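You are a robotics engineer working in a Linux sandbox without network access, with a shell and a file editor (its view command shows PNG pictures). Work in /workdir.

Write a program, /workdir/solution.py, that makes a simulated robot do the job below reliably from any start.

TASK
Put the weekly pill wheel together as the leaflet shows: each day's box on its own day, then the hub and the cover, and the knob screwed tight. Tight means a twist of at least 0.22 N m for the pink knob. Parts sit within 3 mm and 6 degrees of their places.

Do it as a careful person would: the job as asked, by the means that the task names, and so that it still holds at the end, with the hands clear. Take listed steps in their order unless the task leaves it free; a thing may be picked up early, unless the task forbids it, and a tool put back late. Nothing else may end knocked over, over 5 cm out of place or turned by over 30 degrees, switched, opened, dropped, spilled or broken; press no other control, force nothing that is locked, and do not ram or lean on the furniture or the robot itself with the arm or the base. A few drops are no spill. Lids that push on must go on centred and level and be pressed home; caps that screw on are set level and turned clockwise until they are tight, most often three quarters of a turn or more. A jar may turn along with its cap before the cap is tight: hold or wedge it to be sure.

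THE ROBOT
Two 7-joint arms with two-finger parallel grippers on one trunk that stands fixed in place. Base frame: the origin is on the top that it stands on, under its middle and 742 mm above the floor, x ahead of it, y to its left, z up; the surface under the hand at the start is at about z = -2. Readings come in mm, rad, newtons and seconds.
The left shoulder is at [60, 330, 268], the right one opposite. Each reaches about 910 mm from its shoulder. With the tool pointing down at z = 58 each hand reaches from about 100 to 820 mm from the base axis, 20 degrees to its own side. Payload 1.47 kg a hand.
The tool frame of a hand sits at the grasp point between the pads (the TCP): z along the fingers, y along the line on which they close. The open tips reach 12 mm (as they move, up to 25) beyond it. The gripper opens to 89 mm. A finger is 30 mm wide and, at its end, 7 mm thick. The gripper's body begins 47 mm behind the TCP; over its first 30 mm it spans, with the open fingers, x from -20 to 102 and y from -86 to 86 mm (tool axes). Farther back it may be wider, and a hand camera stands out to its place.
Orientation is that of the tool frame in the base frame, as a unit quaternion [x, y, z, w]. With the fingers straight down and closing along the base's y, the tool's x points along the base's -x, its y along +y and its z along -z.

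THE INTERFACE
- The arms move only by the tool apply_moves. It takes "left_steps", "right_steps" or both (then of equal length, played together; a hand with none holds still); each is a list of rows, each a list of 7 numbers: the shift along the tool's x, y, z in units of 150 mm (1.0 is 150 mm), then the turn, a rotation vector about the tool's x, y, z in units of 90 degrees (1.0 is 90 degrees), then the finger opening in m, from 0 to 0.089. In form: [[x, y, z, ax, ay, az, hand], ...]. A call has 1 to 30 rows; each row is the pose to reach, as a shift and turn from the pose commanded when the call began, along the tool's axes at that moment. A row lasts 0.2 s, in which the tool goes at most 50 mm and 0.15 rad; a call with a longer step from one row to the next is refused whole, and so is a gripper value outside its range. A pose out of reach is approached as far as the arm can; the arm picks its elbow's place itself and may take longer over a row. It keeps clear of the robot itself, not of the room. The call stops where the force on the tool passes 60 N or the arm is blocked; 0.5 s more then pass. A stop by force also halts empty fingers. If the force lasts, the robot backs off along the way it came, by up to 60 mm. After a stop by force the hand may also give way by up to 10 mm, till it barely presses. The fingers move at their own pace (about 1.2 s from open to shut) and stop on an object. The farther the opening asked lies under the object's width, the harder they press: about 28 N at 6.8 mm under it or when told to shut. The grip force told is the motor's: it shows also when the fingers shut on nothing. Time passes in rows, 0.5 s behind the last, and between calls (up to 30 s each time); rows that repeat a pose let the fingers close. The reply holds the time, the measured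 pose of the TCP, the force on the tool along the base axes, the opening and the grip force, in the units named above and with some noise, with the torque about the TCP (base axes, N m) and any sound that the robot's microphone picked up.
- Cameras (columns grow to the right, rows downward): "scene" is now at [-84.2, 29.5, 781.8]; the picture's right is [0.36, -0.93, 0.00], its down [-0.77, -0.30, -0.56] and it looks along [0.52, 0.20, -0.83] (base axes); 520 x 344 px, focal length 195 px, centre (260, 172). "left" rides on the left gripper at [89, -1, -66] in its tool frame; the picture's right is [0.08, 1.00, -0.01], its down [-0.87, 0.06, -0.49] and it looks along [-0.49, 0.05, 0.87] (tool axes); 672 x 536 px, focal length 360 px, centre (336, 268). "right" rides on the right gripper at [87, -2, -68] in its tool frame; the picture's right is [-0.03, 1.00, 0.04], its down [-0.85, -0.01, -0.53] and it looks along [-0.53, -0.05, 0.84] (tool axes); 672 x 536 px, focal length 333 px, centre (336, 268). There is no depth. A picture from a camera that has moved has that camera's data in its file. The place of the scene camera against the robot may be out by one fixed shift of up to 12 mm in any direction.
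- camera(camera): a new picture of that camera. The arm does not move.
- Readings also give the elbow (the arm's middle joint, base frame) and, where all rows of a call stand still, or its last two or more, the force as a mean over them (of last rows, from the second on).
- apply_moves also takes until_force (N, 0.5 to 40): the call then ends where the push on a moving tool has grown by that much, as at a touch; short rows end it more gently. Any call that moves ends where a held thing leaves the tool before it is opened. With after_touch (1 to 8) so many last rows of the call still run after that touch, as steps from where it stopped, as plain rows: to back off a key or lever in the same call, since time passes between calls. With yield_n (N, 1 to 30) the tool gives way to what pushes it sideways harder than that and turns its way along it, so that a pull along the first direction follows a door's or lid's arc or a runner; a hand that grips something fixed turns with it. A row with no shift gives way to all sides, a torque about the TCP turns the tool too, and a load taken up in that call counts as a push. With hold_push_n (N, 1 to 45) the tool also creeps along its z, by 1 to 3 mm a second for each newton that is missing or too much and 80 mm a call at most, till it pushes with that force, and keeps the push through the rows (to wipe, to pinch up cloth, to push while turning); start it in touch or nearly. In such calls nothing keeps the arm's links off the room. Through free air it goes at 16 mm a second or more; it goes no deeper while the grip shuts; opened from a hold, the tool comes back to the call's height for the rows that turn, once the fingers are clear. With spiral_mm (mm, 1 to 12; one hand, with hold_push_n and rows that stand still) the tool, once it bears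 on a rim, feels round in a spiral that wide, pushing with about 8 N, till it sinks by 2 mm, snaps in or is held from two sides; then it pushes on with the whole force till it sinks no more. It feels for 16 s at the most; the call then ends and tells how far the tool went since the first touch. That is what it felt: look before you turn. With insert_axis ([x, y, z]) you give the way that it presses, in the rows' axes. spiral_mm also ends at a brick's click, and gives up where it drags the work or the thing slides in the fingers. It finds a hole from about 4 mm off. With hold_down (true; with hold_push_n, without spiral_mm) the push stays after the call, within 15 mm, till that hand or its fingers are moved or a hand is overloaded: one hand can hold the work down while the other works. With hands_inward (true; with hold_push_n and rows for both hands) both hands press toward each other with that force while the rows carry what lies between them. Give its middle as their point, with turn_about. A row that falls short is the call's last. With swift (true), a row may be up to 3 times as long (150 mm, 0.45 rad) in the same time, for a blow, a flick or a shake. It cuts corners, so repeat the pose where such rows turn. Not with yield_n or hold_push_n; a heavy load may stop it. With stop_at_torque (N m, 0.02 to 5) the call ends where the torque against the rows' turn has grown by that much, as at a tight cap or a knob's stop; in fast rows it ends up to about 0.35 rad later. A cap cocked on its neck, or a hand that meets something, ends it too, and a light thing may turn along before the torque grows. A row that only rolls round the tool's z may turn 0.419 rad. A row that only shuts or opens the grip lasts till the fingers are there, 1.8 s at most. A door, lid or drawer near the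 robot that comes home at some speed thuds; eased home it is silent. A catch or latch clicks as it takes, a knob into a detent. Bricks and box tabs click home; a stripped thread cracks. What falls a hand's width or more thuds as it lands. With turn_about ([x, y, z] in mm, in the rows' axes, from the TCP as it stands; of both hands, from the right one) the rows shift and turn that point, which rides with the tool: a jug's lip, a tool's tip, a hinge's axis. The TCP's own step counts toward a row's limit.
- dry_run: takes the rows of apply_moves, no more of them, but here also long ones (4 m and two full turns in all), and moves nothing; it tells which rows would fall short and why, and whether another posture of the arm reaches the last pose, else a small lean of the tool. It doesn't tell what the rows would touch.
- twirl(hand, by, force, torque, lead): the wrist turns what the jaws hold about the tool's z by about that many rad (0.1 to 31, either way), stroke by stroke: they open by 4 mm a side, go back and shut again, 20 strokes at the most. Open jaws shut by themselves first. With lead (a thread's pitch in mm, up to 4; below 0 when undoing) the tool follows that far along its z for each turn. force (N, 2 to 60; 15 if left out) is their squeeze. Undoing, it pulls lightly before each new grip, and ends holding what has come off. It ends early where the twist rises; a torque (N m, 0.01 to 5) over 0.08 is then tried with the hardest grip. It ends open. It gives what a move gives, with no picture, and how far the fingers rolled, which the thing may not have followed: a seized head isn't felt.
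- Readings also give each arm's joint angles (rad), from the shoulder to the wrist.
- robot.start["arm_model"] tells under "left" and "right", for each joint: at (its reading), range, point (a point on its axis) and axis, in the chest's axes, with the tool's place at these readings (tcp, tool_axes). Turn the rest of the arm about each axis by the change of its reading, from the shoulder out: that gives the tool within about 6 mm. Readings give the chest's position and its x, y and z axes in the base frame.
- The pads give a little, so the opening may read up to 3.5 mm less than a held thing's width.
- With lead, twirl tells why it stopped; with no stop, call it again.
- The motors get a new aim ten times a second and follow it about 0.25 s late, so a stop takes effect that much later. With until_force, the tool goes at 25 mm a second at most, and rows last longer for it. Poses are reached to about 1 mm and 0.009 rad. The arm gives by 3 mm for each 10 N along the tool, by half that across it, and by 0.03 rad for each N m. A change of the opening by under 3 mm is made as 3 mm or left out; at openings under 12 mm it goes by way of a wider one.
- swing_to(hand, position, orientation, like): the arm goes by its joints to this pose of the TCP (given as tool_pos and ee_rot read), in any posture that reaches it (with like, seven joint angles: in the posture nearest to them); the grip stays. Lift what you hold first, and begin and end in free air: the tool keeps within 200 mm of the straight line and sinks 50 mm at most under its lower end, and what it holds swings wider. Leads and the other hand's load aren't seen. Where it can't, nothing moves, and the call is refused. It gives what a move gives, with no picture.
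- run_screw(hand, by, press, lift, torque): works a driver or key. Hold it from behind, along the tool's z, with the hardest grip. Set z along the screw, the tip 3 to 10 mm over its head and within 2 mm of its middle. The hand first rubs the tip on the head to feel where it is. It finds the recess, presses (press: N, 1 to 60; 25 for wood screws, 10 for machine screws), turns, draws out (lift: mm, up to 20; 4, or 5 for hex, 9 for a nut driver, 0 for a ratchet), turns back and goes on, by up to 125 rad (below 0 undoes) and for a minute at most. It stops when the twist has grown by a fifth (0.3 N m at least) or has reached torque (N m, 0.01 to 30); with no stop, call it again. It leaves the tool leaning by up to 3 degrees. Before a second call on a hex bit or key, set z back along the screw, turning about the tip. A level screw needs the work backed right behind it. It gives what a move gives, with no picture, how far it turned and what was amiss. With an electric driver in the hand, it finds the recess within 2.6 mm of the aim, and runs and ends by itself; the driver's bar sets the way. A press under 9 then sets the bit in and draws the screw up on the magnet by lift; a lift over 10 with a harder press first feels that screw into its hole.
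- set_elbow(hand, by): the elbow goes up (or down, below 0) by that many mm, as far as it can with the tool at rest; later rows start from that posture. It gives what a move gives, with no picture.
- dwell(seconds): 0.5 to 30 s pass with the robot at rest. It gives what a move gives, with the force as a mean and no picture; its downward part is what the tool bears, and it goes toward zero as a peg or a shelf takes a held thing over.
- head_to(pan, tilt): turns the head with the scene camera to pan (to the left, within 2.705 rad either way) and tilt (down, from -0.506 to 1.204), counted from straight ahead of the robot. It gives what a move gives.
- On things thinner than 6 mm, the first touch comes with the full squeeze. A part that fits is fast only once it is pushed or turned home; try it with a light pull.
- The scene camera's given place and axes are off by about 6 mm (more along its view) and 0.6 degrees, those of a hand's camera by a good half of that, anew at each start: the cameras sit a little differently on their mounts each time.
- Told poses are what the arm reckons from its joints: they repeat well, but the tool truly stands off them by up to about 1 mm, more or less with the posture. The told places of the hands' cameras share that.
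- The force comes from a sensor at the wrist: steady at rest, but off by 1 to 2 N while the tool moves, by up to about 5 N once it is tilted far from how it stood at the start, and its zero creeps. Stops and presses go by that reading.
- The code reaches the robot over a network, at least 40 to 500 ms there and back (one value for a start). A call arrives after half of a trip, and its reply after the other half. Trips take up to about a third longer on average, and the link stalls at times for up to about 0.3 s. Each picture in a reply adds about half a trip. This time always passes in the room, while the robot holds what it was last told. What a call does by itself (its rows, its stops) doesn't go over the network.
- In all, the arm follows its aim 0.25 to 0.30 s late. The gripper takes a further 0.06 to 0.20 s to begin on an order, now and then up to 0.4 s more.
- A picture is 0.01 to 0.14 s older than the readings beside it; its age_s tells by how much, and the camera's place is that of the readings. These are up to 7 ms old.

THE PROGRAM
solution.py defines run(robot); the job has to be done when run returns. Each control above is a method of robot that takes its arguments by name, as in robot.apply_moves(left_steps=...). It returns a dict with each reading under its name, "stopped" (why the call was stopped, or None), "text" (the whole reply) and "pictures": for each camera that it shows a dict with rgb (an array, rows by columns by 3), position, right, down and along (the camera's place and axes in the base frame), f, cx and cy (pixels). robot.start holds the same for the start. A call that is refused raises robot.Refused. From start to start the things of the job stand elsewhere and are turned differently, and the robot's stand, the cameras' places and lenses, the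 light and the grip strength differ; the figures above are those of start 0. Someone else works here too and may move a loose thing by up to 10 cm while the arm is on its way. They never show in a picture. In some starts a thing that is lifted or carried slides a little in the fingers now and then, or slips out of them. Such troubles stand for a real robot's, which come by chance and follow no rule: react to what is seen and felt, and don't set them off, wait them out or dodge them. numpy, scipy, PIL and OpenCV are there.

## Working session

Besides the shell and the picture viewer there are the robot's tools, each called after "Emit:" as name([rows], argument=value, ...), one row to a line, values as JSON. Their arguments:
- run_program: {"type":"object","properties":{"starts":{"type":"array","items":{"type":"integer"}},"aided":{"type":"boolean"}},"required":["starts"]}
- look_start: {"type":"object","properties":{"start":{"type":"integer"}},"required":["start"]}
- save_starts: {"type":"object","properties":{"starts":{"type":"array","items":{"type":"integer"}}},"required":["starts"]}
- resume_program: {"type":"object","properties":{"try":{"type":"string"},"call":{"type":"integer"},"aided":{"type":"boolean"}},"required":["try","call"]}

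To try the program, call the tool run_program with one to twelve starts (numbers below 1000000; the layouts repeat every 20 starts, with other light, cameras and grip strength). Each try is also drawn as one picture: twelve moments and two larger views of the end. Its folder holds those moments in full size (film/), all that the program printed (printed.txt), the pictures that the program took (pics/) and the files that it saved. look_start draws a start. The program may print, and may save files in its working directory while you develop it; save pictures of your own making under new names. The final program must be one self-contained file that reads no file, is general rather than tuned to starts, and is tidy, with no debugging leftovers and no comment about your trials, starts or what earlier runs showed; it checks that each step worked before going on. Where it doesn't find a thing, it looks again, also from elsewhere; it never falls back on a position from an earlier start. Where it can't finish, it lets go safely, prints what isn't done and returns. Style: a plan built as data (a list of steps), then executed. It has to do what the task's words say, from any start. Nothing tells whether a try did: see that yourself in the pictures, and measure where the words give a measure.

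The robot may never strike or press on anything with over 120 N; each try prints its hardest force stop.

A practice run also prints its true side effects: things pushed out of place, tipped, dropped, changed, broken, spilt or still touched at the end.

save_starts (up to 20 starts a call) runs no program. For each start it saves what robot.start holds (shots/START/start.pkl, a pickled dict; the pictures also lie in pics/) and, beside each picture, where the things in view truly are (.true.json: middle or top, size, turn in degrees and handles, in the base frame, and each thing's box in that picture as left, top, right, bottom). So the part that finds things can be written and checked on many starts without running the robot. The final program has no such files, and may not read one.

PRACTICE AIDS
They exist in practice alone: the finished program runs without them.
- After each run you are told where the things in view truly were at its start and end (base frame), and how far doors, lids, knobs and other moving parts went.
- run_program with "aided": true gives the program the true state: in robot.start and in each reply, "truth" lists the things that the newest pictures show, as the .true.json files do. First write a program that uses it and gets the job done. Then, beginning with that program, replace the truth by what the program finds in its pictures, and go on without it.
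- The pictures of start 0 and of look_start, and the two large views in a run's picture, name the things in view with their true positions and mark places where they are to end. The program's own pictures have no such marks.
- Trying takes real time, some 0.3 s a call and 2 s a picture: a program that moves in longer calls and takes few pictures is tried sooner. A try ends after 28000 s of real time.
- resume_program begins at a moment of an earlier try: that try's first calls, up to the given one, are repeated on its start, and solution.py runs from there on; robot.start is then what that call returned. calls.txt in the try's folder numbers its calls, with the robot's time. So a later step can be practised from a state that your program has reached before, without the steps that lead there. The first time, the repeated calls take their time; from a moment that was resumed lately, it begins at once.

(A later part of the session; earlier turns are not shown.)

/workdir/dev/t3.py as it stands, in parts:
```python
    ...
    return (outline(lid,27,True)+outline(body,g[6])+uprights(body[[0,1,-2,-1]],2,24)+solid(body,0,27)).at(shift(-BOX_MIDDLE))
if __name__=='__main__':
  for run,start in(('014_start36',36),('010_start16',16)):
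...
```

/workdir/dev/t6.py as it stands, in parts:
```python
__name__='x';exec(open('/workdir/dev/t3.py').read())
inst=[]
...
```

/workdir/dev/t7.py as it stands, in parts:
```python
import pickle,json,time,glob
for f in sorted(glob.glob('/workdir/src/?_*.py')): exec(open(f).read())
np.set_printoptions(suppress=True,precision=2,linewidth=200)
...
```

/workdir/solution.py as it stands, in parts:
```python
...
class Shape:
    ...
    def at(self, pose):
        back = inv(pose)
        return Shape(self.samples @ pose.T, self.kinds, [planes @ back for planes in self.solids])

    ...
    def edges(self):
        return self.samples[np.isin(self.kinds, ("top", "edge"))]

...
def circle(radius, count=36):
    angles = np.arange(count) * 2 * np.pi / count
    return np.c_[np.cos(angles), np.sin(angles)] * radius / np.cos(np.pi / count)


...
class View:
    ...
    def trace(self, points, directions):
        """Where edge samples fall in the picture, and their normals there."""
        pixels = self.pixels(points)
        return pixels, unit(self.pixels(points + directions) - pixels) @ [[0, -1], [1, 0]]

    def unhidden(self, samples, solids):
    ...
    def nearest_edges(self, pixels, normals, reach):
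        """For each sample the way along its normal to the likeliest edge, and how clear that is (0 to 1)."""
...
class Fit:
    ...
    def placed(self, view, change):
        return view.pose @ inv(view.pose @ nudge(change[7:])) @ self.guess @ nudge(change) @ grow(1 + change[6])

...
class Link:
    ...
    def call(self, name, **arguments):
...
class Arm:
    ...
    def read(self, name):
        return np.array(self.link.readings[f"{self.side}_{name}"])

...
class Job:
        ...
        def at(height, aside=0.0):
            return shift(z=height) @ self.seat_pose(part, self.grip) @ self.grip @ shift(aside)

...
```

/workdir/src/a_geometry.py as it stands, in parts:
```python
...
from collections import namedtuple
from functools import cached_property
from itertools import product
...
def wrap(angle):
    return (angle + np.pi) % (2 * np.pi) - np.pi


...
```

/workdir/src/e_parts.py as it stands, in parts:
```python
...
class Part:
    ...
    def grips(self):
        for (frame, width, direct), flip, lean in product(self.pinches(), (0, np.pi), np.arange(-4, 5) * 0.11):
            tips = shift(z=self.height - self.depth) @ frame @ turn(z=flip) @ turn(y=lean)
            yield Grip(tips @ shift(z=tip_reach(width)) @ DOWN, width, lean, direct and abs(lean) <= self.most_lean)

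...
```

```bash
cd /workdir && cat src/f_job.py; cat dev/wrap.py dev/mk.sh
```

```text
# ---------------------------------------------------------------------------------- the job

LOOKOUTS = ((430, 230, 330), (340, 380, 290), (390, 40, 290), (290, 200, 220))
PARKING = (370, 370, 300)
STROKE_ROLL, BRACE_FORCE = 2.4, 33.0
TIGHT, AIMED_TWIST = 0.22, 0.33


class Job:
    def __init__(self, robot):
        self.link, self.table = Link(robot), Table()
        self.left, self.right = Arm(self.link, "left"), Arm(self.link, "right")
        self.held = self.grip = None
        self.size_is_known = False

    # ------------------------------------------------------------------ getting about

    def off_leaflet(self, pose):
        """The pose, drawn back from the leaflet till the hand can turn freely."""
        lack = max(0, 140 - self.table.leaflet.distance((pose @ shift(z=-60))[None, :, 3])[0])
        return shift(*-lack * self.table.leaflet_pose[:3, 0]) @ pose

    def travel(self, arm, goal):
        """Take an empty hand to a pose, over everything on the table."""
        if apart(arm.pose, goal) < 30 and abs(arm.roll(goal) - arm.roll(arm.pose)) < 0.4:
            return arm.go(goal)
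        arm.rise_to(TRAVEL_HEIGHT)
        if apart(arm.pose, self.off_leaflet(arm.pose)) > 3:
            arm.move(self.off_leaflet(arm.pose))
        arm.swing(self.off_leaflet(shift(z=max(0, TRAVEL_HEIGHT - goal[2, 3])) @ goal))
        if apart(arm.pose, goal) > 3:
            arm.go(goal)

    def park(self, arm):
        goal = hand_pose(*np.multiply(PARKING, (1, arm.sign, 1)), 0)
        if apart(arm.pose, goal) > 10:
            self.travel(arm, goal)

    def use(self, arm):
        self.park(self.right if arm is self.left else self.left)
        return arm

    def overlook(self, arm, lookout):
        self.travel(self.use(arm), hand_pose(*np.multiply(lookout, (1, arm.sign, 1)), 0))
        arm.set_gap(WIDE_OPEN)
        return arm.look()

    def look_at_dish(self, arm, roll=0.0, height=TRAVEL_HEIGHT + 5):
        self.travel(self.use(arm), arm.over(self.table.dish, height, roll) @ shift(-15))
        arm.set_gap(WIDE_OPEN)
        return arm.look()

    # ------------------------------------------------------------------ finding

    def sees_dish(self, arm, view, but=None):
        table, sizes = self.table, (1.0,) if self.size_is_known else (0.92, 0.96, 1.0, 1.04, 1.08)
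        return (self.size_is_known and table.track_dish(view, arm.table_height, but=but)
                or table.spot_dish(view, arm.table_height, sizes, but))

    def find_dish(self, arm):
        if not any(self.sees_dish(arm, self.overlook(arm, lookout)) for lookout in LOOKOUTS[2::-1]):
            raise Trouble("the dish is not to be seen")

    def find(self, part):
        """Look for a part from one lookout after another; others that show are noted too."""
        table = self.table
        first = part.arm or (self.left if part in table.boxes else self.right)
        kin = table.boxes if part in table.boxes else table.parts[len(table.boxes):]
        for arm, lookout in product((first, self.right if first is self.left else self.left), LOOKOUTS):
            view = self.overlook(arm, lookout)
            self.sees_dish(arm, view)
            below = shift(lookout[0] - 90, arm.sign * lookout[1], arm.table_height)
            for sought, height in [(other, 3) for other in kin] + [(part, 17), (part, 33)]:
                if sought.pose is None and table.spot(view, sought, below @ shift(z=height), 290, 4):
                    sought.arm = sought.arm or (self.left if sought.pose[1, 3] > table.dish[1, 3] else self.right)
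            if part.pose is not None:
                return
        raise Trouble(f"the {part.name} is not to be seen")

    def see_held(self, arm):
        """Measure, in one picture, how the part sits in the fingers and where the dish stands."""
        part, view = self.held, arm.look()
        self.check_hold(arm)
        pads = arm.pose @ shift(z=tip_reach(arm.gap) - 5) @ turn(x=np.pi / 2)
        in_pads = inv(pads) @ arm.pose @ inv(self.grip)
        fit = seek(view, part.shape.at(in_pads), pads, 10, 0.3, 2, (3, 3, 0.5, 0.01, 0.01, 0.05), count=3)[0]
        if fit.score < 0.3:
            raise Trouble(f"the {part.name} sits askew in the fingers")
        self.grip = inv(fit.pose @ in_pads) @ arm.pose
        if not self.table.track_dish(view, arm.table_height, fit.shape.at(fit.pose)):
            raise Trouble("the dish is not where it was")

    # ------------------------------------------------------------------ taking

    def seat_pose(self, part, tool):
        """Where the part is to go; a round one is turned to suit the arm that holds it by this grip."""
        pose, arm = self.table.dish @ part.seat, part.arm
        if part.swing:
            return pose
        return pose @ turn(z=(STROKE_ROLL if part is self.table.knob else 0) - arm.roll(pose @ tool))

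    def grip_cost(self, part, pose, grip, others):
        arm, tools = part.arm, [pose @ grip.tool] + [self.seat_pose(part, grip.tool) @ grip.tool] * grip.direct
        room = min(arm.room(tool, self.table.obstacles) for tool in tools)
        failures = sum(norm((tools[0] - failed) @ HAND_BALLS[[0, -1]].T) < 25 for failed in part.failed_grips)
        return (5 * max(-room, 0) + max(15 - room, 0) + 25 * max(-finger_room(tools[0], grip.width + 3, others), 0)
                + 30 * abs(grip.lean) + 30 * (not grip.direct) + 2 * abs(arm.roll(tools[0])) + 25 * failures)

    def best_grip(self, part, pose, only_direct=False):
        others = self.table.others(part)
        return min(((self.grip_cost(part, pose, grip, others), grip) for grip in part.grips()
                    if grip.direct or not only_direct), key=lambda pair: pair[0])

    def approach(self, part):
        """Get the open hand over a part and see it from there. Gives the grip and, if one is needed, a bare place."""
        table, place, grip = self.table, None, None
        for _ in range(6):
            if part.pose is None:
                self.find(part)
            self.make_room(part.arm)
            grip, expected = self.best_grip(part, part.pose)[1], part.pose
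            if not grip.direct:
                place = table.clear_place(self.overlook(part.arm, LOOKOUTS[0]), part)
            part.failed_grips.append(expected @ grip.tool)
            self.travel(self.use(part.arm), shift(z=45) @ expected @ grip.tool)
            part.failed_grips.pop()
            part.arm.set_gap(WIDE_OPEN)
            if not table.spot(part.arm.look(), part, expected, 15, 3):
                part.pose = None
                continue
            if not part.swing:
                part.pose = part.pose @ turn(z=lean_and_heading(inv(part.pose) @ expected)[1])
            if apart(part.pose, expected) < 10 and norm(rotvec(inv(expected) @ part.pose)) < 0.15:
                return grip, place
        raise Trouble(f"the {part.name} is not where it was seen")

    def pick(self, part, grip):
        arm, tool, others = part.arm, part.pose @ grip.tool, self.table.others(part)
        play = next((play for play in (10, 8, 6, 4) if finger_room(tool, grip.width + play, others) > 1), 3)
        part.failed_grips.append(tool)
        arm.set_gap(grip.width + play)
        arm.go(shift(z=part.depth + 14) @ tool)
        if not arm.feel_to(tool, step=3) and apart(arm.pose, tool) > part.depth / 2:
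            raise Trouble(f"the fingers met something on the way to the {part.name}")
        arm.set_gap(grip.width - SQUEEZE)
        if abs(arm.gap - grip.width) > 3.5:
            raise Trouble(f"the fingers missed the {part.name}")
        part.failed_grips.pop()
        self.held, self.grip = part, inv(part.pose) @ arm.pose

    # ------------------------------------------------------------------ putting

    def check_hold(self, arm):
        if not arm.is_holding:
            part, self.held = self.held, None
            part.pose = None
            raise Trouble(f"the {part.name} slipped out of the fingers")

    def carry(self, goal):
        """Take the held part over a pose, just high enough to pass the post."""
        arm, table = self.held.arm, self.table
        height = table.dish[2, 3] + POST_TOP * table.scale + 8
        start, end = (shift(z=max(0, height - pose[2, 3])) @ pose @ self.grip
                      for pose in (arm.pose @ inv(self.grip), goal))
        for pose in (start, self.off_leaflet(start), self.off_leaflet(end), end):
            if norm((pose - arm.pose) @ HAND_BALLS.T) > 8:
                arrived = arm.move(pose, step=25)
                self.check_hold(arm)
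                if not arrived:
                    raise Trouble(f"the {self.held.name} could not be carried to its place")

    def release(self, arm, play=4.0):
        self.held = None
        arm.set_gap(arm.gap + play)
        arm.move(shift(z=20) @ arm.pose, step=7)

    def set_down(self, goal):
        """Put the held part down, by touch, at about a pose."""
        part, arm = self.held, self.held.arm
        self.carry(goal)
        if arm.feel_to(shift(z=5) @ goal @ self.grip, step=5):
            arm.feel_to(shift(z=-8) @ goal @ self.grip, step=1.2)
        self.check_hold(arm)
        part.pose = levelled(arm.pose @ inv(self.grip))
        self.release(arm)

    def move_aside(self, part, place):
        """Set the held part on a bare place, turned so that it can be taken well for its seat."""
        def cost(pose):
            room = part.arm.room(pose @ self.grip, self.table.obstacles)
            return self.best_grip(part, pose, only_direct=True)[0] + 3 * max(20 - room, 0)

        self.set_down(min((place @ turn(z=angle) for angle in np.arange(12) * np.pi / 6), key=cost))

    def lower_into_seat(self, part):
        """Bring the held part down into its seat, or as near to it as the fingers get between the boxes."""
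        arm, table = part.arm, self.table

        def at(height, aside=0.0):
            return shift(z=height) @ self.seat_pose(part, self.grip) @ self.grip @ shift(aside)

        def above():
            return (arm.pose - at(0))[2, 3]

        self.carry(self.seat_pose(part, self.grip))
        for aside in (0, 0, 0.8, -0.8, 1.6, -1.6):
            self.see_held(arm)
            if above() > part.mouth + 20:
                arm.move(at(above()))
                if not arm.feel_to(at(part.mouth + 4), step=4):
                    arm.move(shift(z=6) @ arm.pose)
                    continue
                self.see_held(arm)
            lowest = 0.3
            if finger_room(at(0), arm.gap + 4, table.seated().at(table.dish)) < 0.3:
                lowest = next(height for height in np.arange(0, 30, 0.3)
                              if finger_room(at(height), arm.gap + 4, table.seated().at(table.dish)) > 1)
            arm.move(at(above(), aside))
            if arm.feel_to(at(max(part.mouth - 5, lowest), aside), step=1.2) and above() > lowest + 0.5:
                arm.feel_to(at(lowest, aside), step=2.5)
            self.see_held(arm)
            off_centre, height, turned = part.misfit(inv(table.dish) @ arm.pose @ inv(self.grip))
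            if off_centre < 2.5 and turned < 0.1 and height < max(lowest + 1.5, part.engaged):
                return
            arm.move(shift(z=max(part.mouth + 4 - height, 4)) @ arm.pose, step=5)
        raise Trouble(f"the {part.name} does not go into its seat")

    def make_room(self, arm):
        """If the dish stands too close to the robot or the leaflet, slide it back by its post."""
        table = self.table

        def is_handy(pose, margin):
            return (norm(pose[:2, 3]) > 200 + margin and table.leaflet.distance(pose[None, :, 3])[0] > 80 + margin
                    and all(norm(pose[:2, 3] - place) > NEAREST_WRIST + 65 + margin for place in SHOULDERS.values()))

        if is_handy(table.dish, 0) or apart(table.dish, table.first_dish) < 20:
            return
        roll = max(np.arange(-2, 2.1, 0.5),
                   key=lambda roll: min(arm.room(arm.over(table.dish, 60, roll), table.obstacles), 40) - abs(roll))
        if not self.sees_dish(arm, self.look_at_dish(arm, roll)):
            raise Trouble("the dish is not where it was")
        ways = [shift(*share * (table.first_dish - table.dish)[:2, 3]) for share in np.linspace(0.1, 1, 10)]
        way = next((way for way in ways if is_handy(way @ table.dish, 25)), ways[-1])
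        tips = (40 if table.cover.in_dish is None else 52) * table.scale
        arm.set_gap(45)
        arm.go(arm.over(table.dish, 115, roll))
        if not arm.feel_to(arm.over(table.dish, tips + tip_reach(18), roll), step=5):
            raise Trouble("the fingers met something on the way to the post")
        arm.set_gap(0)
        before = arm.pose
        arm.move(way @ before, step=5, until_force=8)
        table.dish = shift(*(arm.pose - before)[:2, 3]) @ table.dish
        self.release(arm, play=30)
        if not self.sees_dish(arm, self.look_at_dish(arm)):
            raise Trouble("the dish did not follow the hand")

    def check_seats(self, arm, newest):
        """Look at the wheel from above and measure the newest part's seat, and those of all parts in the open."""
        table = self.table
        roll = np.clip(arm.roll(arm.pose), -2, 2)
        for roll in (roll, roll - np.copysign(2, roll)):
            view = self.look_at_dish(arm, roll)
            if not self.sees_dish(arm, view, but=newest):
                raise Trouble("the dish is not where it was")
            index = table.parts.index(newest)
            parts = table.parts[:index + 1] if index < table.parts.index(table.cover) else [newest]
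            table.check_seats(view, parts)
            if all(part.in_dish is not None for part in parts):
                return
        raise Trouble(", ".join(part.name for part in parts if part.in_dish is None) + " not seated")

    def fetch(self, part):
        """Take a part so that it can be seated, with a stop on a bare place if it lies awkwardly."""
        for _ in range(3):
            grip, place = self.approach(part)
            self.pick(part, grip)
            if grip.direct:
                return
            self.move_aside(part, place)
        raise Trouble(f"no good grip on the {part.name}")

    # ------------------------------------------------------------------ the knob

    def see_knob(self, arm, view):
        """How high the knob stands over its seat, or None if it isn't upright on the post."""
        table, knob = self.table, self.table.knob
        if not self.sees_dish(arm, view):
            raise Trouble("the dish is not where it was")
        fit = max((Fit([view], knob.shape, table.dish @ knob.seat @ shift(z=height), (1, 1, 3, 0.01, 0.01))
                   for height in np.arange(0, knob.mouth + 1, 1.5)), key=lambda fit: fit.score)
        off_centre, height, turned = knob.misfit(inv(table.dish) @ fit.pose)
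        knob.pose = fit.pose if fit.score > 0.4 and off_centre < 3 and turned < 0.1 else None
        return None if knob.pose is None else height
< truncated lines 294-296 >
...tly so that the dish stays; False if it binds."""
        arm.push(-4 * UP)
        free = arm.twist(self.table.knob.pose, arm.roll(arm.pose) + STROKE_ROLL, stop_at_torque=0.1)
        arm.push(4 * UP)
        return free

    def brace(self, pose):
        """Press the wheel on the table with the left hand's open fingers, one each side of the knob."""
        arm = self.left
        arm.set_gap(WIDE_OPEN)
        arm.swing(shift(z=10) @ pose @ shift(z=-170))
        arm.go(shift(z=10) @ pose @ shift(z=-50), step=20)
        clear = arm.feel_to(shift(z=6) @ pose, step=5)
        rest = arm.read("wrist_force")
        if not clear or arm.feel_to(shift(z=-4) @ pose):
            raise Trouble("the left hand did not meet the cover where it should")
        for _ in range(6):
            force = arm.read("wrist_force") - rest
            arm.push(np.r_[np.clip(0.4 * force[:2], -2, 2), max(0.3 * (force[2] - BRACE_FORCE - 2), -4)])

    def two_hand_poses(self):
        """Poses in which the hands lean apart, the left one on the cover, the right one on the knob."""
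        table, knob = self.table, self.table.knob

        def poses(side):
            brace = shift(*table.dish[:3, 3]) @ turn(z=side) @ shift(6, 0, COVER_PLATE * table.scale) @ turn(y=0.66)
            pinch = shift(*knob.pose[:3, 3] + 8 * UP) @ turn(z=side + np.pi + 0.2) @ turn(y=0.44)
            return brace @ shift(-15, 0, tip_reach(WIDE_OPEN)) @ DOWN, pinch @ shift(z=tip_reach(knob.width)) @ DOWN

        def merit(side):
            rooms = [arm.room(pose @ shift(z=-back), table.obstacles)
                     for arm, pose in zip((self.left, self.right), poses(side)) for back in (0, 110)]
            return min(*rooms, 30) - 10 * abs(side - np.pi / 2)

        return poses(max(np.radians(np.arange(20, 161, 5)), key=merit))

    # ------------------------------------------------------------------ the plan's steps

    def survey(self):
        table = self.table
        scene = View(self.link.call("camera", camera="scene")["pictures"]["scene"])
        table.spot_dish(scene, 0, sizes=(0.94, 1.0, 1.06))
        seen = table.spot_leaflet(scene)
        for arm in (self.left, self.right):
            arm.rise_to(330)
        for arm in (self.left, self.right):
            self.park(arm)
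        if not seen and not table.spot_leaflet(View(self.link.call("camera", camera="scene")["pictures"]["scene"])):
            self.travel(self.left, hand_pose(300, 60, 300, 0) @ turn(z=2.3))
            table.spot_leaflet(self.left.look())
        if table.dish is None:
            self.find_dish(self.right)

    def calibrate(self, side):
        """Measure how a hand's camera sits, from three views of the dish and a touch on its post."""
        arm, table = getattr(self, side), self.table
        self.make_room(arm)
        views = [self.look_at_dish(arm, height=170)]
        size = self.sees_dish(arm, views[0])
        if not size or apart(arm.over(table.dish, 170), arm.pose) > 45:
            raise Trouble("the dish is not where it was")
        views += [self.look_at_dish(arm, roll) for roll in (-2.1, 2.1)]
        leeway = (5, 5, 10, 0, 0, 0.1, 0 if self.size_is_known else 0.05, 3, 3, 4, 0.01, 0.01, 0.01)
        fit = Fit(views, table.wheel().at(grow(size)), table.dish, leeway, reaches=(10, 8, 5, 3, 2, 1.5))
        if fit.score < 0.55:
            raise Trouble("the views of the dish do not agree")
        table.dish, scale = fit.pose, table.scale * size * (1 + fit.change[6])
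        touch = arm.over(table.dish, POST_TOP * scale + tip_reach(18), 2.1) @ shift(y=12.5)
        arm.set_gap(18)
        arm.go(shift(z=17) @ touch)
        if arm.feel_to(shift(z=-15) @ touch, step=1.5):
            raise Trouble("the post was not felt")
        error = shift(z=(arm.pose - touch)[2, 3])
        arm.rise_to(TRAVEL_HEIGHT)
        arm.camera_correction = arm.camera_correction @ inv(views[0].pose) @ error @ views[0].pose @ nudge(fit.change[7:])
        table.dish = error @ table.dish
        arm.table_height = table.dish[2, 3]
        if not self.size_is_known:
            table.set_scale(scale)
            self.left.table_height = self.right.table_height = arm.table_height
            self.size_is_known = True

    def install(self, name):
        """Seat the named part, and first any earlier one that has left its seat."""
        for part in self.table.parts:
            if part.in_dish is None:
                self.fetch(part)
                self.lower_into_seat(part)
                part.pose = self.table.dish @ part.seat
                self.release(part.arm)
                self.check_seats(part.arm, part)
            if part.name == name:
                return

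    def screw_on(self):
        """Set the knob on the post and run it down till it binds or takes the wheel along."""
        table, knob = self.table, self.table.knob
        if knob.arm is None or self.see_knob(knob.arm, self.look_at_dish(knob.arm)) is None:
            self.fetch(knob)
            self.lower_into_seat(knob)
            knob.pose = knob.arm.pose @ inv(self.grip)
            self.stroke(knob.arm)
            self.held = None
        arm, height, heading = knob.arm, None, None
        arm.set_gap(knob.width + 14)
        for _ in range(16):
            pinch = arm.over(knob.pose, knob.height - knob.depth + tip_reach(knob.width), STROKE_ROLL)
            arm.go(shift(z=max(0, (arm.pose - pinch)[2, 3])) @ pinch)
            heading, height = bearing(table.dish[:, 0]), self.see_knob(arm, arm.look())
            if height is None:
                raise Trouble("the knob does not stand on the post")
            if height < 2 and abs(wrap(bearing(table.dish[:, 0]) - heading)) > 0.5:
                break
            if not arm.feel_to(arm.over(knob.pose, knob.height - knob.depth + tip_reach(knob.width), STROKE_ROLL), 5):
                raise Trouble("the fingers met something on the way to the knob")
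            arm.set_gap(knob.width - SQUEEZE)
            free = self.stroke(arm)
            arm.set_gap(knob.width + 14)
            if height < 2 and not free:
                break
        else:
            raise Trouble("the knob does not run down")

    def tighten(self):
        """Hold the wheel with one hand and turn the knob with the other till the twist is reached."""
        arm, knob = self.right, self.table.knob
        self.make_room(arm)
        if self.see_knob(arm, self.look_at_dish(arm)) is None:
            raise Trouble("the knob does not stand on the post")
        brace, pinch = self.two_hand_poses()
        arm.set_gap(knob.width + 12)
        self.travel(arm, pinch @ shift(z=-60))
        twists = []
        try:
            self.brace(brace)
            for _ in range(40):
                if not arm.feel_to(pinch, step=5):
                    raise Trouble("the fingers met something on the way to the knob")
                rest = arm.read("torque")
                arm.set_gap(0)
                if abs(arm.gap - knob.width) > 3.5:
                    raise Trouble("the fingers missed the knob")
                for _ in range(2):
                    arm.twist(knob.pose @ shift(z=8), 0.2, step=0.07)
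                    twists.append((arm.read("torque") - rest)[2])
                arm.set_gap(knob.width + 8)
                if twists[-1] > AIMED_TWIST or sum(twist > TIGHT for twist in twists[1::2]) >= 5:
                    break
        finally:
            arm.set_gap(knob.width + 8)
            arm.move(pinch @ shift(z=-70), step=15)
            if apart(self.left.pose, brace) < 100:
                self.left.push(18 * UP)
                self.left.move(shift(z=10) @ brace @ shift(z=-170))
        if max(twists) < TIGHT:
            raise Trouble(f"the knob took only {max(twists):.2f} N m")
        print(f"knob tightened with {max(twists):.2f} N m")

    def inspect(self):
        try:
            self.check_seats(self.right, self.table.cover)
            self.check_seats(self.right, self.table.knob)
        finally:
            self.park(self.right)

    def recover(self):
        """After trouble: put back what is held, get the hands clear, and see where the dish is."""
        with suppress(Trouble):
            if self.held:
                self.set_down(self.held.pose)
        for arm in (self.right, self.left):
            with suppress(Trouble):
                if arm.is_holding:
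                    self.release(arm)
                arm.rise_to(TRAVEL_HEIGHT)
        with suppress(Trouble):
            self.find_dish(min((self.left, self.right), key=lambda arm: arm.pose[2, 3]))


PLAN = [(Job.survey,), (Job.calibrate, "right"), (Job.calibrate, "left"),
        *[(Job.install, f"{colour} box") for colour in BOX_ORDER],
        (Job.install, "hub"), (Job.install, "cover"), (Job.screw_on,), (Job.tighten,), (Job.inspect,)]
TRIES = 6


def run(robot):
    job = Job(robot)
    titles = [" ".join([action.__name__, *arguments]) for action, *arguments in PLAN]
    for index, (action, *arguments) in enumerate(PLAN):
        for _ in range(TRIES):
            try:
                action(job, *arguments)
                break
            except Trouble as trouble:
                print(f"{titles[index]}: {trouble}")
                job.recover()
        else:
            print("not done:", ", ".join(titles[index:]))
            return
    print("the pill wheel is put together")


# ======== development wrapper
import pickle as _pk, time as _time, traceback as _tb
np.set_printoptions(suppress=True, precision=2, linewidth=250)
_run = run
class _G: n = 0; T = {}; out = None; depth = 0; fits = []; pic = 0; t = 0; stop_after = None; views = {}
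def _log(*a):
    print(f'{_G.n:4d} ' + ' ' * _G.depth + ' '.join(f'{x:.2f}' if isinstance(x, (float, np.floating)) else str(x) for x in a), file=_G.out, flush=True)
class _Rec:
    def __init__(s, robot):
        s.r, s.start, s.Refused = robot, robot.start, robot.Refused; s.f = None if getattr(robot, 'replay', 0) is True else open('replies.pkl', 'wb'); s.note('start', {}, robot.start)
    def note(s, name, kw, o):
        if isinstance(o, dict):
            for x in o.get('truth', []): _G.T[x['name']] = x
            o = {**o, 'pictures': {k: {**p, 'rgb': None} for k, p in o.get('pictures', {}).items()}}
        if s.f: _pk.dump((name, kw, o), s.f); s.f.flush()
    def __getattr__(s, name):
        def f(**kw):
            _G.n += 1
            try: o = getattr(s.r, name)(**kw)
            except s.Refused as e: s.note(name, kw, str(e)); _log('REFUSED', name, str(e)[:200]); raise
            s.note(name, kw, o); _G.t = o.get('t', _G.t)
            ex = {k: v for k, v in o.items() if k not in {'taken', 'stopped', 'text', 't', 'truth', 'pictures', 'arm_model', 'chest position', 'chest axes', 'head pan, tilt'} and not k.startswith(('left_', 'right_')) and 'allow a turn' not in k}
            if ex or o['stopped']: _log('#', name, (o['stopped'] or '')[:70], str(ex or '')[:220])
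            return o
        return f
def _tn(p): return {'hub': 'gray hub', 'cover': 'clear cover', 'knob': 'pink knob', 'dish': 'pill wheel dish'}.get(p, p.replace(' box', ' day box'))
def _err(name, pose, h=0):
    x = _G.T.get(_tn(name))
    if pose is None: return f'none (true {x and (x["centre"], x["tilt"])})'
    s = f'at {pose[:3, 3].round(1)} tilt {np.degrees(tilt(pose)):.1f}'
    if not x: return s + f' yaw {np.degrees(bearing(pose[:, 0])):.1f}'
    return s + f'/{x["tilt"]} err {np.r_[(pose @ shift(z=h / 2))[:2, 3] - x["centre"][:2], pose[2, 3] - x["foot_top_z"][0]].round(1)}' + (f' {np.degrees(wrap(bearing(pose[:, 0]) - np.radians(x["yaw"] - 90))):.1f}' if 'box' in name or name == 'dish' else '') + (f' yaw {x["yaw"]}' if name in ('dish', 'knob') else '')
def _hook(cls, name, after=None, quiet=False):
    g = getattr(cls, name)
    def f(self, *a, **k):
        if not quiet: _log('>', name, *[getattr(x, 'name', getattr(x, 'side', x if isinstance(x, str) else '')) for x in a], f't={_G.t}')
        _G.depth += 1; m = len(_G.fits)
        try: r = g(self, *a, **k)
        except Trouble as e: _log('TROUBLE', name, e); raise
        finally: _G.depth -= 1
        if after: _log(' ', name, *after(self, r, *a), 'scores', np.array(sorted((x.score for x in _G.fits[m:]), reverse=True)[:4])) if len(_G.fits) > m else _log(' ', name, *after(self, r, *a))
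        return r
    f.__name__ = name; setattr(cls, name, f)
_fi = Fit.__init__
def _fit(self, views, *a, **k):
    _fi(self, views, *a, **k); self.n = _G.n; _G.fits.append(self)
    if _G.n in _G.views: self.views = views
Fit.__init__ = _fit
for _n in 'survey install screw_on tighten inspect recover find find_dish move_aside set_down brace'.split(): _hook(Job, _n)
_hook(Job, 'calibrate', lambda s, r, side: [s.table.scale * 156, _G.T.get(_tn('dish'), {}).get('size'), _err('dish', s.table.dish), getattr(s, side).camera_correction[:3, 3], _G.fits[-1].score])
_hook(Job, 'pick', lambda s, r, p, g: [p.name, 'lean', g.lean, g.direct, 'roll', p.arm.roll(p.arm.pose), 'gap', p.arm.gap - g.width, 'room', p.arm.room(p.arm.pose, s.table.obstacles)], True)
_hook(Job, 'see_held', lambda s, r, a: [_err(s.held.name, a.pose @ inv(s.grip), s.held.height), 'in tool', inv(s.grip)[:3, 3].round(1), 'misfit', np.array(s.held.misfit(inv(s.table.dish) @ a.pose @ inv(s.grip))), 'sc', max(f.score for f in _G.fits[-6:-2])], True)
_hook(Job, 'see_knob', lambda s, r, *a: [r, _err('knob', s.table.knob.pose)], True)
_hook(Arm, 'twist', lambda s, r, *a: [r, 'F', s.read('wrist_force'), 'T', s.read('torque'), [_G.T.get(_tn(n), {}).get('yaw') for n in ('knob', 'dish')]], True)
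_hook(Table, 'spot', lambda s, r, v, p, *a: [p.name, r, _err(p.name, p.pose if r else None, p.height)], True)
_hook(Table, 'track_dish', lambda s, r, *a: [r, _err('dish', s.dish)], True)
_hook(Table, 'spot_dish', lambda s, r, *a: [r, _err('dish', s.dish)], True)
_hook(Table, 'spot_leaflet', lambda s, r, *a: [r, (s.leaflet_pose @ shift(96.5))[:3, 3], np.degrees(bearing(s.leaflet_pose[:, 0])) - 90, [_G.T.get('pill wheel leaflet', {}).get(k) for k in ('centre', 'yaw')]], True)
_hook(Table, 'clear_place', lambda s, r, *a: [r[:3, 3]], True)
_hook(Table, 'check_seats', lambda s, r, v, ps: [_err('dish', s.dish), '|', *[f'{p.name[:3]}{"" if p.in_dish is not None else "!!"}{np.array(p.misfit(inv(s.dish) @ p.pose)) if p.pose is not None else None}' for p in ps if p is ps[-1] or p.in_dish is None], _err(ps[-1].name, ps[-1].pose, ps[-1].height)], True)
PLAN = [(getattr(Job, a.__name__), *r) for a, *r in PLAN]
def run(robot):
    _G.out = _G.out or open('log.txt', 'w'); t = _time.process_time()
    if _G.stop_after: del PLAN[_G.stop_after:]
    try: _run(_Rec(robot))
    finally: _log('cpu', _time.process_time() - t)
#!/bin/bash
# mk.sh [final | extra python line]
cd /workdir
if [ "$1" = final ]; then cat src/?_*.py > solution.py; else cat src/?_*.py dev/wrap.py > solution.py; echo "$1" >> solution.py; fi
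python -m py_compile solution.py && (python -m pyflakes solution.py 2>/dev/null; true)
```

```bash
cd /workdir && sed -n 288,302p src/f_job.py; cat dev/off.py; cat dev/mont.py; ls runs/036_start36 runs/036_start36/pics; head -40 runs/036_start36/calls.txt
```

```text
            raise Trouble("the dish is not where it was")
        fit = max((Fit([view], knob.shape, table.dish @ knob.seat @ shift(z=height), (1, 1, 3, 0.01, 0.01))
                   for height in np.arange(0, knob.mouth + 1, 1.5)), key=lambda fit: fit.score)
        off_centre, height, turned = knob.misfit(inv(table.dish) @ fit.pose)
        knob.pose = fit.pose if fit.score > 0.4 and off_centre < 3 and turned < 0.1 else None
        return None if knob.pose is None else height

    def stroke(self, arm):
        """Turn the gripped knob through the wrist's range, pressing lightly so that the dish stays; False if it binds."""
        arm.push(-4 * UP)
        free = arm.twist(self.table.knob.pose, arm.roll(arm.pose) + STROKE_ROLL, stop_at_torque=0.1)
        arm.push(4 * UP)
        return free

    def brace(self, pose):
import json,glob,pickle,sys,time,numpy as np,cv2
for f in sorted(glob.glob('/workdir/src/[abc]_*.py')): exec(open(f).read())
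np.set_printoptions(suppress=True,precision=2,linewidth=200)
def load_old(run,start):
    st=pickle.load(open(f'/workdir/shots/{start}/start.pkl','rb'))
    cams={s:Camera() for s in('left','right','scene')}
    mount={s:inv(View(st['pictures'][s],cams[s]).told)@shift(*st[s+'_tool_pos'])@turn(*Rotation.from_quat(st[s+'_ee_rot']).as_rotvec()) for s in('left','right')}
    log=list(json.load(open(f'/workdir/runs/{run}/shots.json')).values());out=[]
    for f,e in zip(sorted(glob.glob(f'/workdir/runs/{run}/pics/*.png'))[3:],log):
        side=f.split('_')[-1][:-4];p=json.load(open(f[:-3]+'json'));p['rgb']=cv2.imread(f)[...,::-1]
        v=View(p,cams[side]);v.side=side;v.tag=e['tag'];v.T={x['name']:x for x in e['truth']};v.tool=v.told@mount[side];v.rgb=p['rgb'];out.append(v)
    return out,cams
def tpose(x): return shift(*x['centre'][:2],x['foot_top_z'][0])@turn(z=np.radians(x['yaw']-90))
def draw(v,shape,pose,hiders=Shape(),size=660,pad=15):
    h=shape.at(pose);c=v.unhidden(h.edges,h.solids+hiders.solids);px,n=v.trace(h.edges[c]);m,cl=v.nearest_edges(px,n,1.5)
    lo,hi=px.min(0)-pad,px.max(0)+pad;w=(hi-lo).max();lo=(lo+hi-w)/2;k=size/w
    im=cv2.warpAffine(np.ascontiguousarray(getattr(v,'rgb',v.image)[...,::-1]).astype(np.uint8),np.array([[k,0,-lo[0]*k],[0,k,-lo[1]*k]]),(size,size),flags=cv2.INTER_CUBIC)
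    for p,a,b in zip((px-lo)*k,m,cl): cv2.circle(im,tuple(int(round(x*8)) for x in p),13,(0,0,255) if b<.3 or abs(a)>1 else (255,255,0) if abs(a)<.5 else (255,0,0),-1,cv2.LINE_AA,3)
    return im
def sheet(ims,cols=3,out='/tmp/a.png'):
    ims=ims+[ims[0]*0]*(-len(ims)%cols);cv2.imwrite(out,np.vstack([np.hstack(ims[i:i+cols]) for i in range(0,len(ims),cols)]))
def six(p): return np.r_[p[:3,3],np.degrees(rotvec(p))]
def calibrated(run,start):
    vs,cams=load_old(run,start);s,p,c=pickle.load(open(f'/tmp/cal{start}.pkl','rb'))
    dz=-8.4-p[2,3];p=shift(z=dz)@p;cams['left'].correction=inv(vs[3].told)@shift(z=dz)@vs[3].told@c
    S={c+' day box':box_shape(c).at(grow(s)) for c in DAYS};S.update({'gray hub':hub_shape().at(grow(s)),'clear cover':cover_shape().at(grow(s)),'pink knob':knob_shape().at(grow(s))})
    W=dish_shape().at(grow(s))
    for c in DAYS: W+=S[c+' day box'].at(day_turn(c)@shift(BOX_MIDDLE*s,0,5*s))
    rv=[v for v in vs if v.side=='right' and v.tag=='calib']
    if rv:
        f=Fit(rv,W,shift(z=-.4)@tpose(rv[0].T['pill wheel dish']),[5,5,0,0,0,.1,3,3,4,.01,.01,.01],reaches=(10,8,5,3,2,1.5,1.5));print('right',six(f.pose),f.change[6:9],f.support);cams['right'].correction=nudge(f.change[6:])
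    return vs,s,p,S,W
import sys,pickle,numpy as np
from PIL import Image
# usage: mont.py out scale cols files...
out,sc,cols=sys.argv[1],float(sys.argv[2]),int(sys.argv[3])
ims=[]
for f in sys.argv[4:]:
    crop=None
    if '@' in f: f,c=f.split('@'); crop=tuple(map(int,c.split(',')))
    if f.endswith('.pkl'):
        d=pickle.load(open(f,'rb')); d=list(d['pictures'].values())[0] if 'pictures' in d else d
        im=Image.fromarray(d['rgb'])
    else: im=Image.open(f).convert('RGB')
    if crop: im=im.crop(crop)
    if sc<0: im=im.rotate(180)
    ims.append(im.resize((int(im.width*abs(sc)),int(im.height*abs(sc))),Image.LANCZOS))
w=max(i.width for i in ims);h=max(i.height for i in ims)
W=Image.new('RGB',(w*cols,h*((len(ims)+cols-1)//cols)))
for k,i in enumerate(ims): W.paste(i,(w*(k%cols),h*(k//cols)))
W.save(out)
runs/036_start36:
calls.txt
film
film.png
log.txt
pics
printed.txt
replies.pkl
solution.py

runs/036_start36/pics:
000_left.json
000_left.png
000_right.json
000_right.png
000_scene.json
000_scene.png
001_scene.json
001_scene.png
008_right.json
008_right.png
011_right.json
011_right.png
014_right.json
014_right.png
023_left.json
023_left.png
025_left.json
025_left.png
028_left.json
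028_left.png
037_left.json
037_left.png
1 0.2 s camera
2 3.6 s apply_moves
3 7.5 s swing_to
4 11.2 s swing_to
5 14.1 s swing_to
6 14.2 s camera
7 19.9 s swing_to
8 20.0 s camera
9 25.8 s swing_to
10 25.9 s camera
11 28.2 s apply_moves
12 29.5 s apply_moves
13 33.2 s apply_moves
14 34.9 s apply_moves
15 38.0 s swing_to
16 39.9 s swing_to
17 40.1 s camera
18 43.6 s swing_to
19 43.8 s camera
20 49.5 s swing_to
21 49.6 s camera
22 51.9 s apply_moves
23 53.2 s apply_moves
24 57.1 s apply_moves
25 58.8 s apply_moves
26 61.7 s swing_to
27 63.6 s apply_moves
28 63.8 s camera
```

```bash
cd /workdir && sed -i 's/^from functools import cached_property/from contextlib import suppress\nfrom functools import cached_property/' src/a_geometry.py && sed -i 's/direct and abs(lean) <= self.most_lean)/direct and bool(abs(lean) <= self.most_lean))/' src/e_parts.py && cat > dev/replay.py <<'EOF'
"""usage (import): R=replay(run, upto=None, keep=(calls...), own=True) -> namespace; own=True uses the run's own solution.py"""
import sys,glob,pickle,json,os,io,numpy as np,cv2
class Stop(BaseException): pass
class Refused(Exception): pass
def rundir(run): return glob.glob(f'/workdir/runs/{int(run):03d}_*')[0]
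def replies(run):
    d=rundir(run);f=open(d+'/replies.pkl','rb');out=[]
    while True:
        try: out.append(pickle.load(f))
        except EOFError: break
    pics=[p for p in sorted(glob.glob(d+'/pics/*.png'),key=lambda p:int(os.path.basename(p).split('_')[0])) if not os.path.basename(p).startswith('000')]
    k=0
    for i,(n,kw,o) in enumerate(out):
        if isinstance(o,dict):
            for c,p in o['pictures'].items():
                if i==0: p['file']=f'{d}/pics/000_{c}.png'
                elif k<len(pics): p['file']=pics[k];k+=1
    return out
def withrgb(o):
    if not isinstance(o,dict): return o
    return {**o,'pictures':{c:{**p,'rgb':cv2.imread(p['file'])[...,::-1].copy()} for c,p in o['pictures'].items()}}
class Robot:
    replay=True;Refused=Refused
    def __init__(s,run,upto):
        s.all=replies(run);s.i=0;s.upto=upto or len(s.all)-1;s.start=withrgb(s.all[0][2])
    def __getattr__(s,name):
        def f(**kw):
            s.i+=1
            if s.i>s.upto: raise Stop
            n,k,o=s.all[s.i]
            if n!=name: print('DIVERGED at',s.i,n,name);raise Stop
            if isinstance(o,str): raise Refused(o)
            return withrgb(o)
        return f
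def source(run=None):
    if run is not None: return open(rundir(run)+'/solution.py').read()
    return ''.join(open(f).read() for f in sorted(glob.glob('/workdir/src/?_*.py'))+['/workdir/dev/wrap.py'])
def replay(run,upto=None,keep=(),own=True,out=None):
    ns={};exec(compile(source(run if own else None),'solution.py','exec'),ns)
    G=ns['_G'];G.out=out or io.StringIO();G.views=set(keep)
    init=ns['Job'].__init__
    def i2(s,r): init(s,r);ns['job']=s
    ns['Job'].__init__=i2
    try: ns['run'](Robot(run,upto))
    except Stop: pass
    return ns
def draw(fit,view=None,size=600,pad=25,full=False):
    v=view or fit.views[0];h=fit.shape.at(fit.placed(v,fit.change));c=v.unhidden(h.edges,h.solids+fit.hiders.solids)
    if c.sum()<2: return cv2.resize(np.uint8(v.image[...,::-1]),(size,size))
    px,n=v.trace(h.edges[c,0],h.edges[c,1]);m,cl=v.nearest_edges(px,n,1.5)
    lo,hi=(np.zeros(2),v.size*1.) if full else (px.min(0)-pad,px.max(0)+pad);w=(hi-lo).max();lo=(lo+hi-w)/2;k=size/w
    im=cv2.warpAffine(np.ascontiguousarray(v.image[...,::-1]).astype(np.uint8),np.array([[k,0,-lo[0]*k],[0,k,-lo[1]*k]]),(size,size),flags=cv2.INTER_CUBIC)
    for p,a,b in zip((px-lo)*k,m,cl): cv2.circle(im,tuple(int(round(x*8)) for x in p),12,(0,0,255) if b<.3 or abs(a)>1 else (255,255,0) if abs(a)<.5 else (255,0,0),-1,cv2.LINE_AA,3)
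    cv2.putText(im,f'{getattr(fit,"n","")} {fit.score:.2f}',(5,18),0,.6,(255,0,255),2)
    return im
def sheet(ims,cols=3,out='/tmp/a.png'):
    ims=ims+[ims[0]*0]*(-len(ims)%cols);cv2.imwrite(out,np.vstack([np.hstack(ims[i:i+cols]) for i in range(0,len(ims),cols)]))
if __name__=='__main__':
    # replay.py run call[:i,j] ... : draws the best fit of each shape at these calls
    run=sys.argv[1];calls=[int(a) for a in sys.argv[2:]]
    ns=replay(run,max(calls),calls);ims=[]
    for c in calls:
        groups={}
        for f in ns['_G'].fits:
            if f.n==c: groups.setdefault((len(f.shape.samples),tuple(f.shape.spots)),[]).append(f)
        ims+=[draw(max(g,key=lambda f:f.score),size=480) for g in groups.values()]
    sheet(ims,min(len(ims),4 if len(ims)>6 else 3))
EOF
cat > dev/pic.py <<'EOF'
"""pic.py run call... : the pictures of these calls side by side"""
import sys;sys.path.insert(0,'/workdir/dev')
from replay import *
R=replies(sys.argv[1]);ims=[]
for c in sys.argv[2:]:
    for p in R[int(c)][2]['pictures'].values():
        im=cv2.resize(cv2.imread(p['file']),(672,536) if len(sys.argv)<7 else (448,357),interpolation=cv2.INTER_AREA);cv2.putText(im,c,(5,18),0,.6,(255,0,255),2);ims.append(im)
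sheet(ims,min(len(ims),2 if len(ims)<5 else 3))
EOF
dev/mk.sh
```

```text
(no output)
```

Emit:
run_program(starts=[36], aided=true)

```text
start 36: the program ran to its end; ended at 625 s after 366 calls; force stops 0; side effects: none; picture: runs/037_start36/film.png
truly, at the start (base frame, mm): pill wheel dish middle [303.0, 67.0, 20.0], turned -134.0 degrees; red day box middle [464.0, 233.0, 8.0], turned -147.0 degrees; orange day box middle [291.0, 219.0, 8.0], turned 87.0 degrees; yellow day box middle [360.0, 342.0, 8.0], turned 122.0 degrees; green day box middle [309.0, 308.0, 8.0], turned -106.0 degrees; teal day box middle [434.0, 350.0, 8.0], turned 84.0 degrees; blue day box middle [360.0, 237.0, 8.0], turned -176.0 degrees; purple day box middle [357.0, 410.0, 8.0], turned -105.0 degrees; gray hub middle [294.0, -309.0, 9.0], turned 124.0 degrees; clear cover middle [337.0, -180.0, 6.0], turned 4.0 degrees; pink knob middle [389.0, -323.0, 5.0], turned 134.0 degrees; pill wheel leaflet middle [623.0, 59.0, 124.0], turned -87.0 degrees; cover tray middle [341.0, -209.0, -3.0], turned -86.0 degrees; day box tray middle [370.0, 328.0, -3.0], turned -89.0 degrees; blue pajama top middle [324.0, 601.0, 21.0], its own corners (two of the hem, then the upper outer ends) [[348.0, 612.0, 4.0], [325.0, 620.0, -7.0], [258.0, 685.0, -7.0], [357.0, 503.0, 7.0]], the middle of its top edge [274.0, 580.0, -7.0], 22% lying open
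truly, at the end (base frame, mm): pill wheel dish middle [307.0, 68.0, 20.0], turned -133.0 degrees; red day box middle [464.0, 233.0, 8.0], turned -147.0 degrees; orange day box middle [292.0, 222.0, 8.0], turned 88.0 degrees; yellow day box middle [350.0, 101.0, 21.0], turned 99.0 degrees; green day box middle [352.0, 52.0, 9.0], turned 72.0 degrees; teal day box middle [435.0, 351.0, 8.0], turned 84.0 degrees; blue day box middle [360.0, 238.0, 8.0], turned -177.0 degrees; purple day box middle [358.0, 411.0, 8.0], turned -105.0 degrees; gray hub middle [294.0, -309.0, 9.0], turned 124.0 degrees; clear cover middle [337.0, -180.0, 6.0], turned 4.0 degrees; pink knob middle [389.0, -323.0, 5.0], turned 134.0 degrees; pill wheel leaflet middle [623.0, 59.0, 124.0], turned -87.0 degrees; cover tray middle [341.0, -209.0, -3.0], turned -86.0 degrees; day box tray middle [371.0, 329.0, -3.0], turned -89.0 degrees
install yellow box: the yellow box does not go into its seat
install yellow box: yellow box not seated
install yellow box: the yellow box sits askew in the fingers
install yellow box: the yellow box is not where it was seen
install yellow box: the yellow box is not where it was seen
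install yellow box: the yellow box is not where it was seen
not done: install yellow box, install orange box, install red box, install purple box, install blue box, install teal box, install hub, install cover, screw_on, tighten, inspect
```

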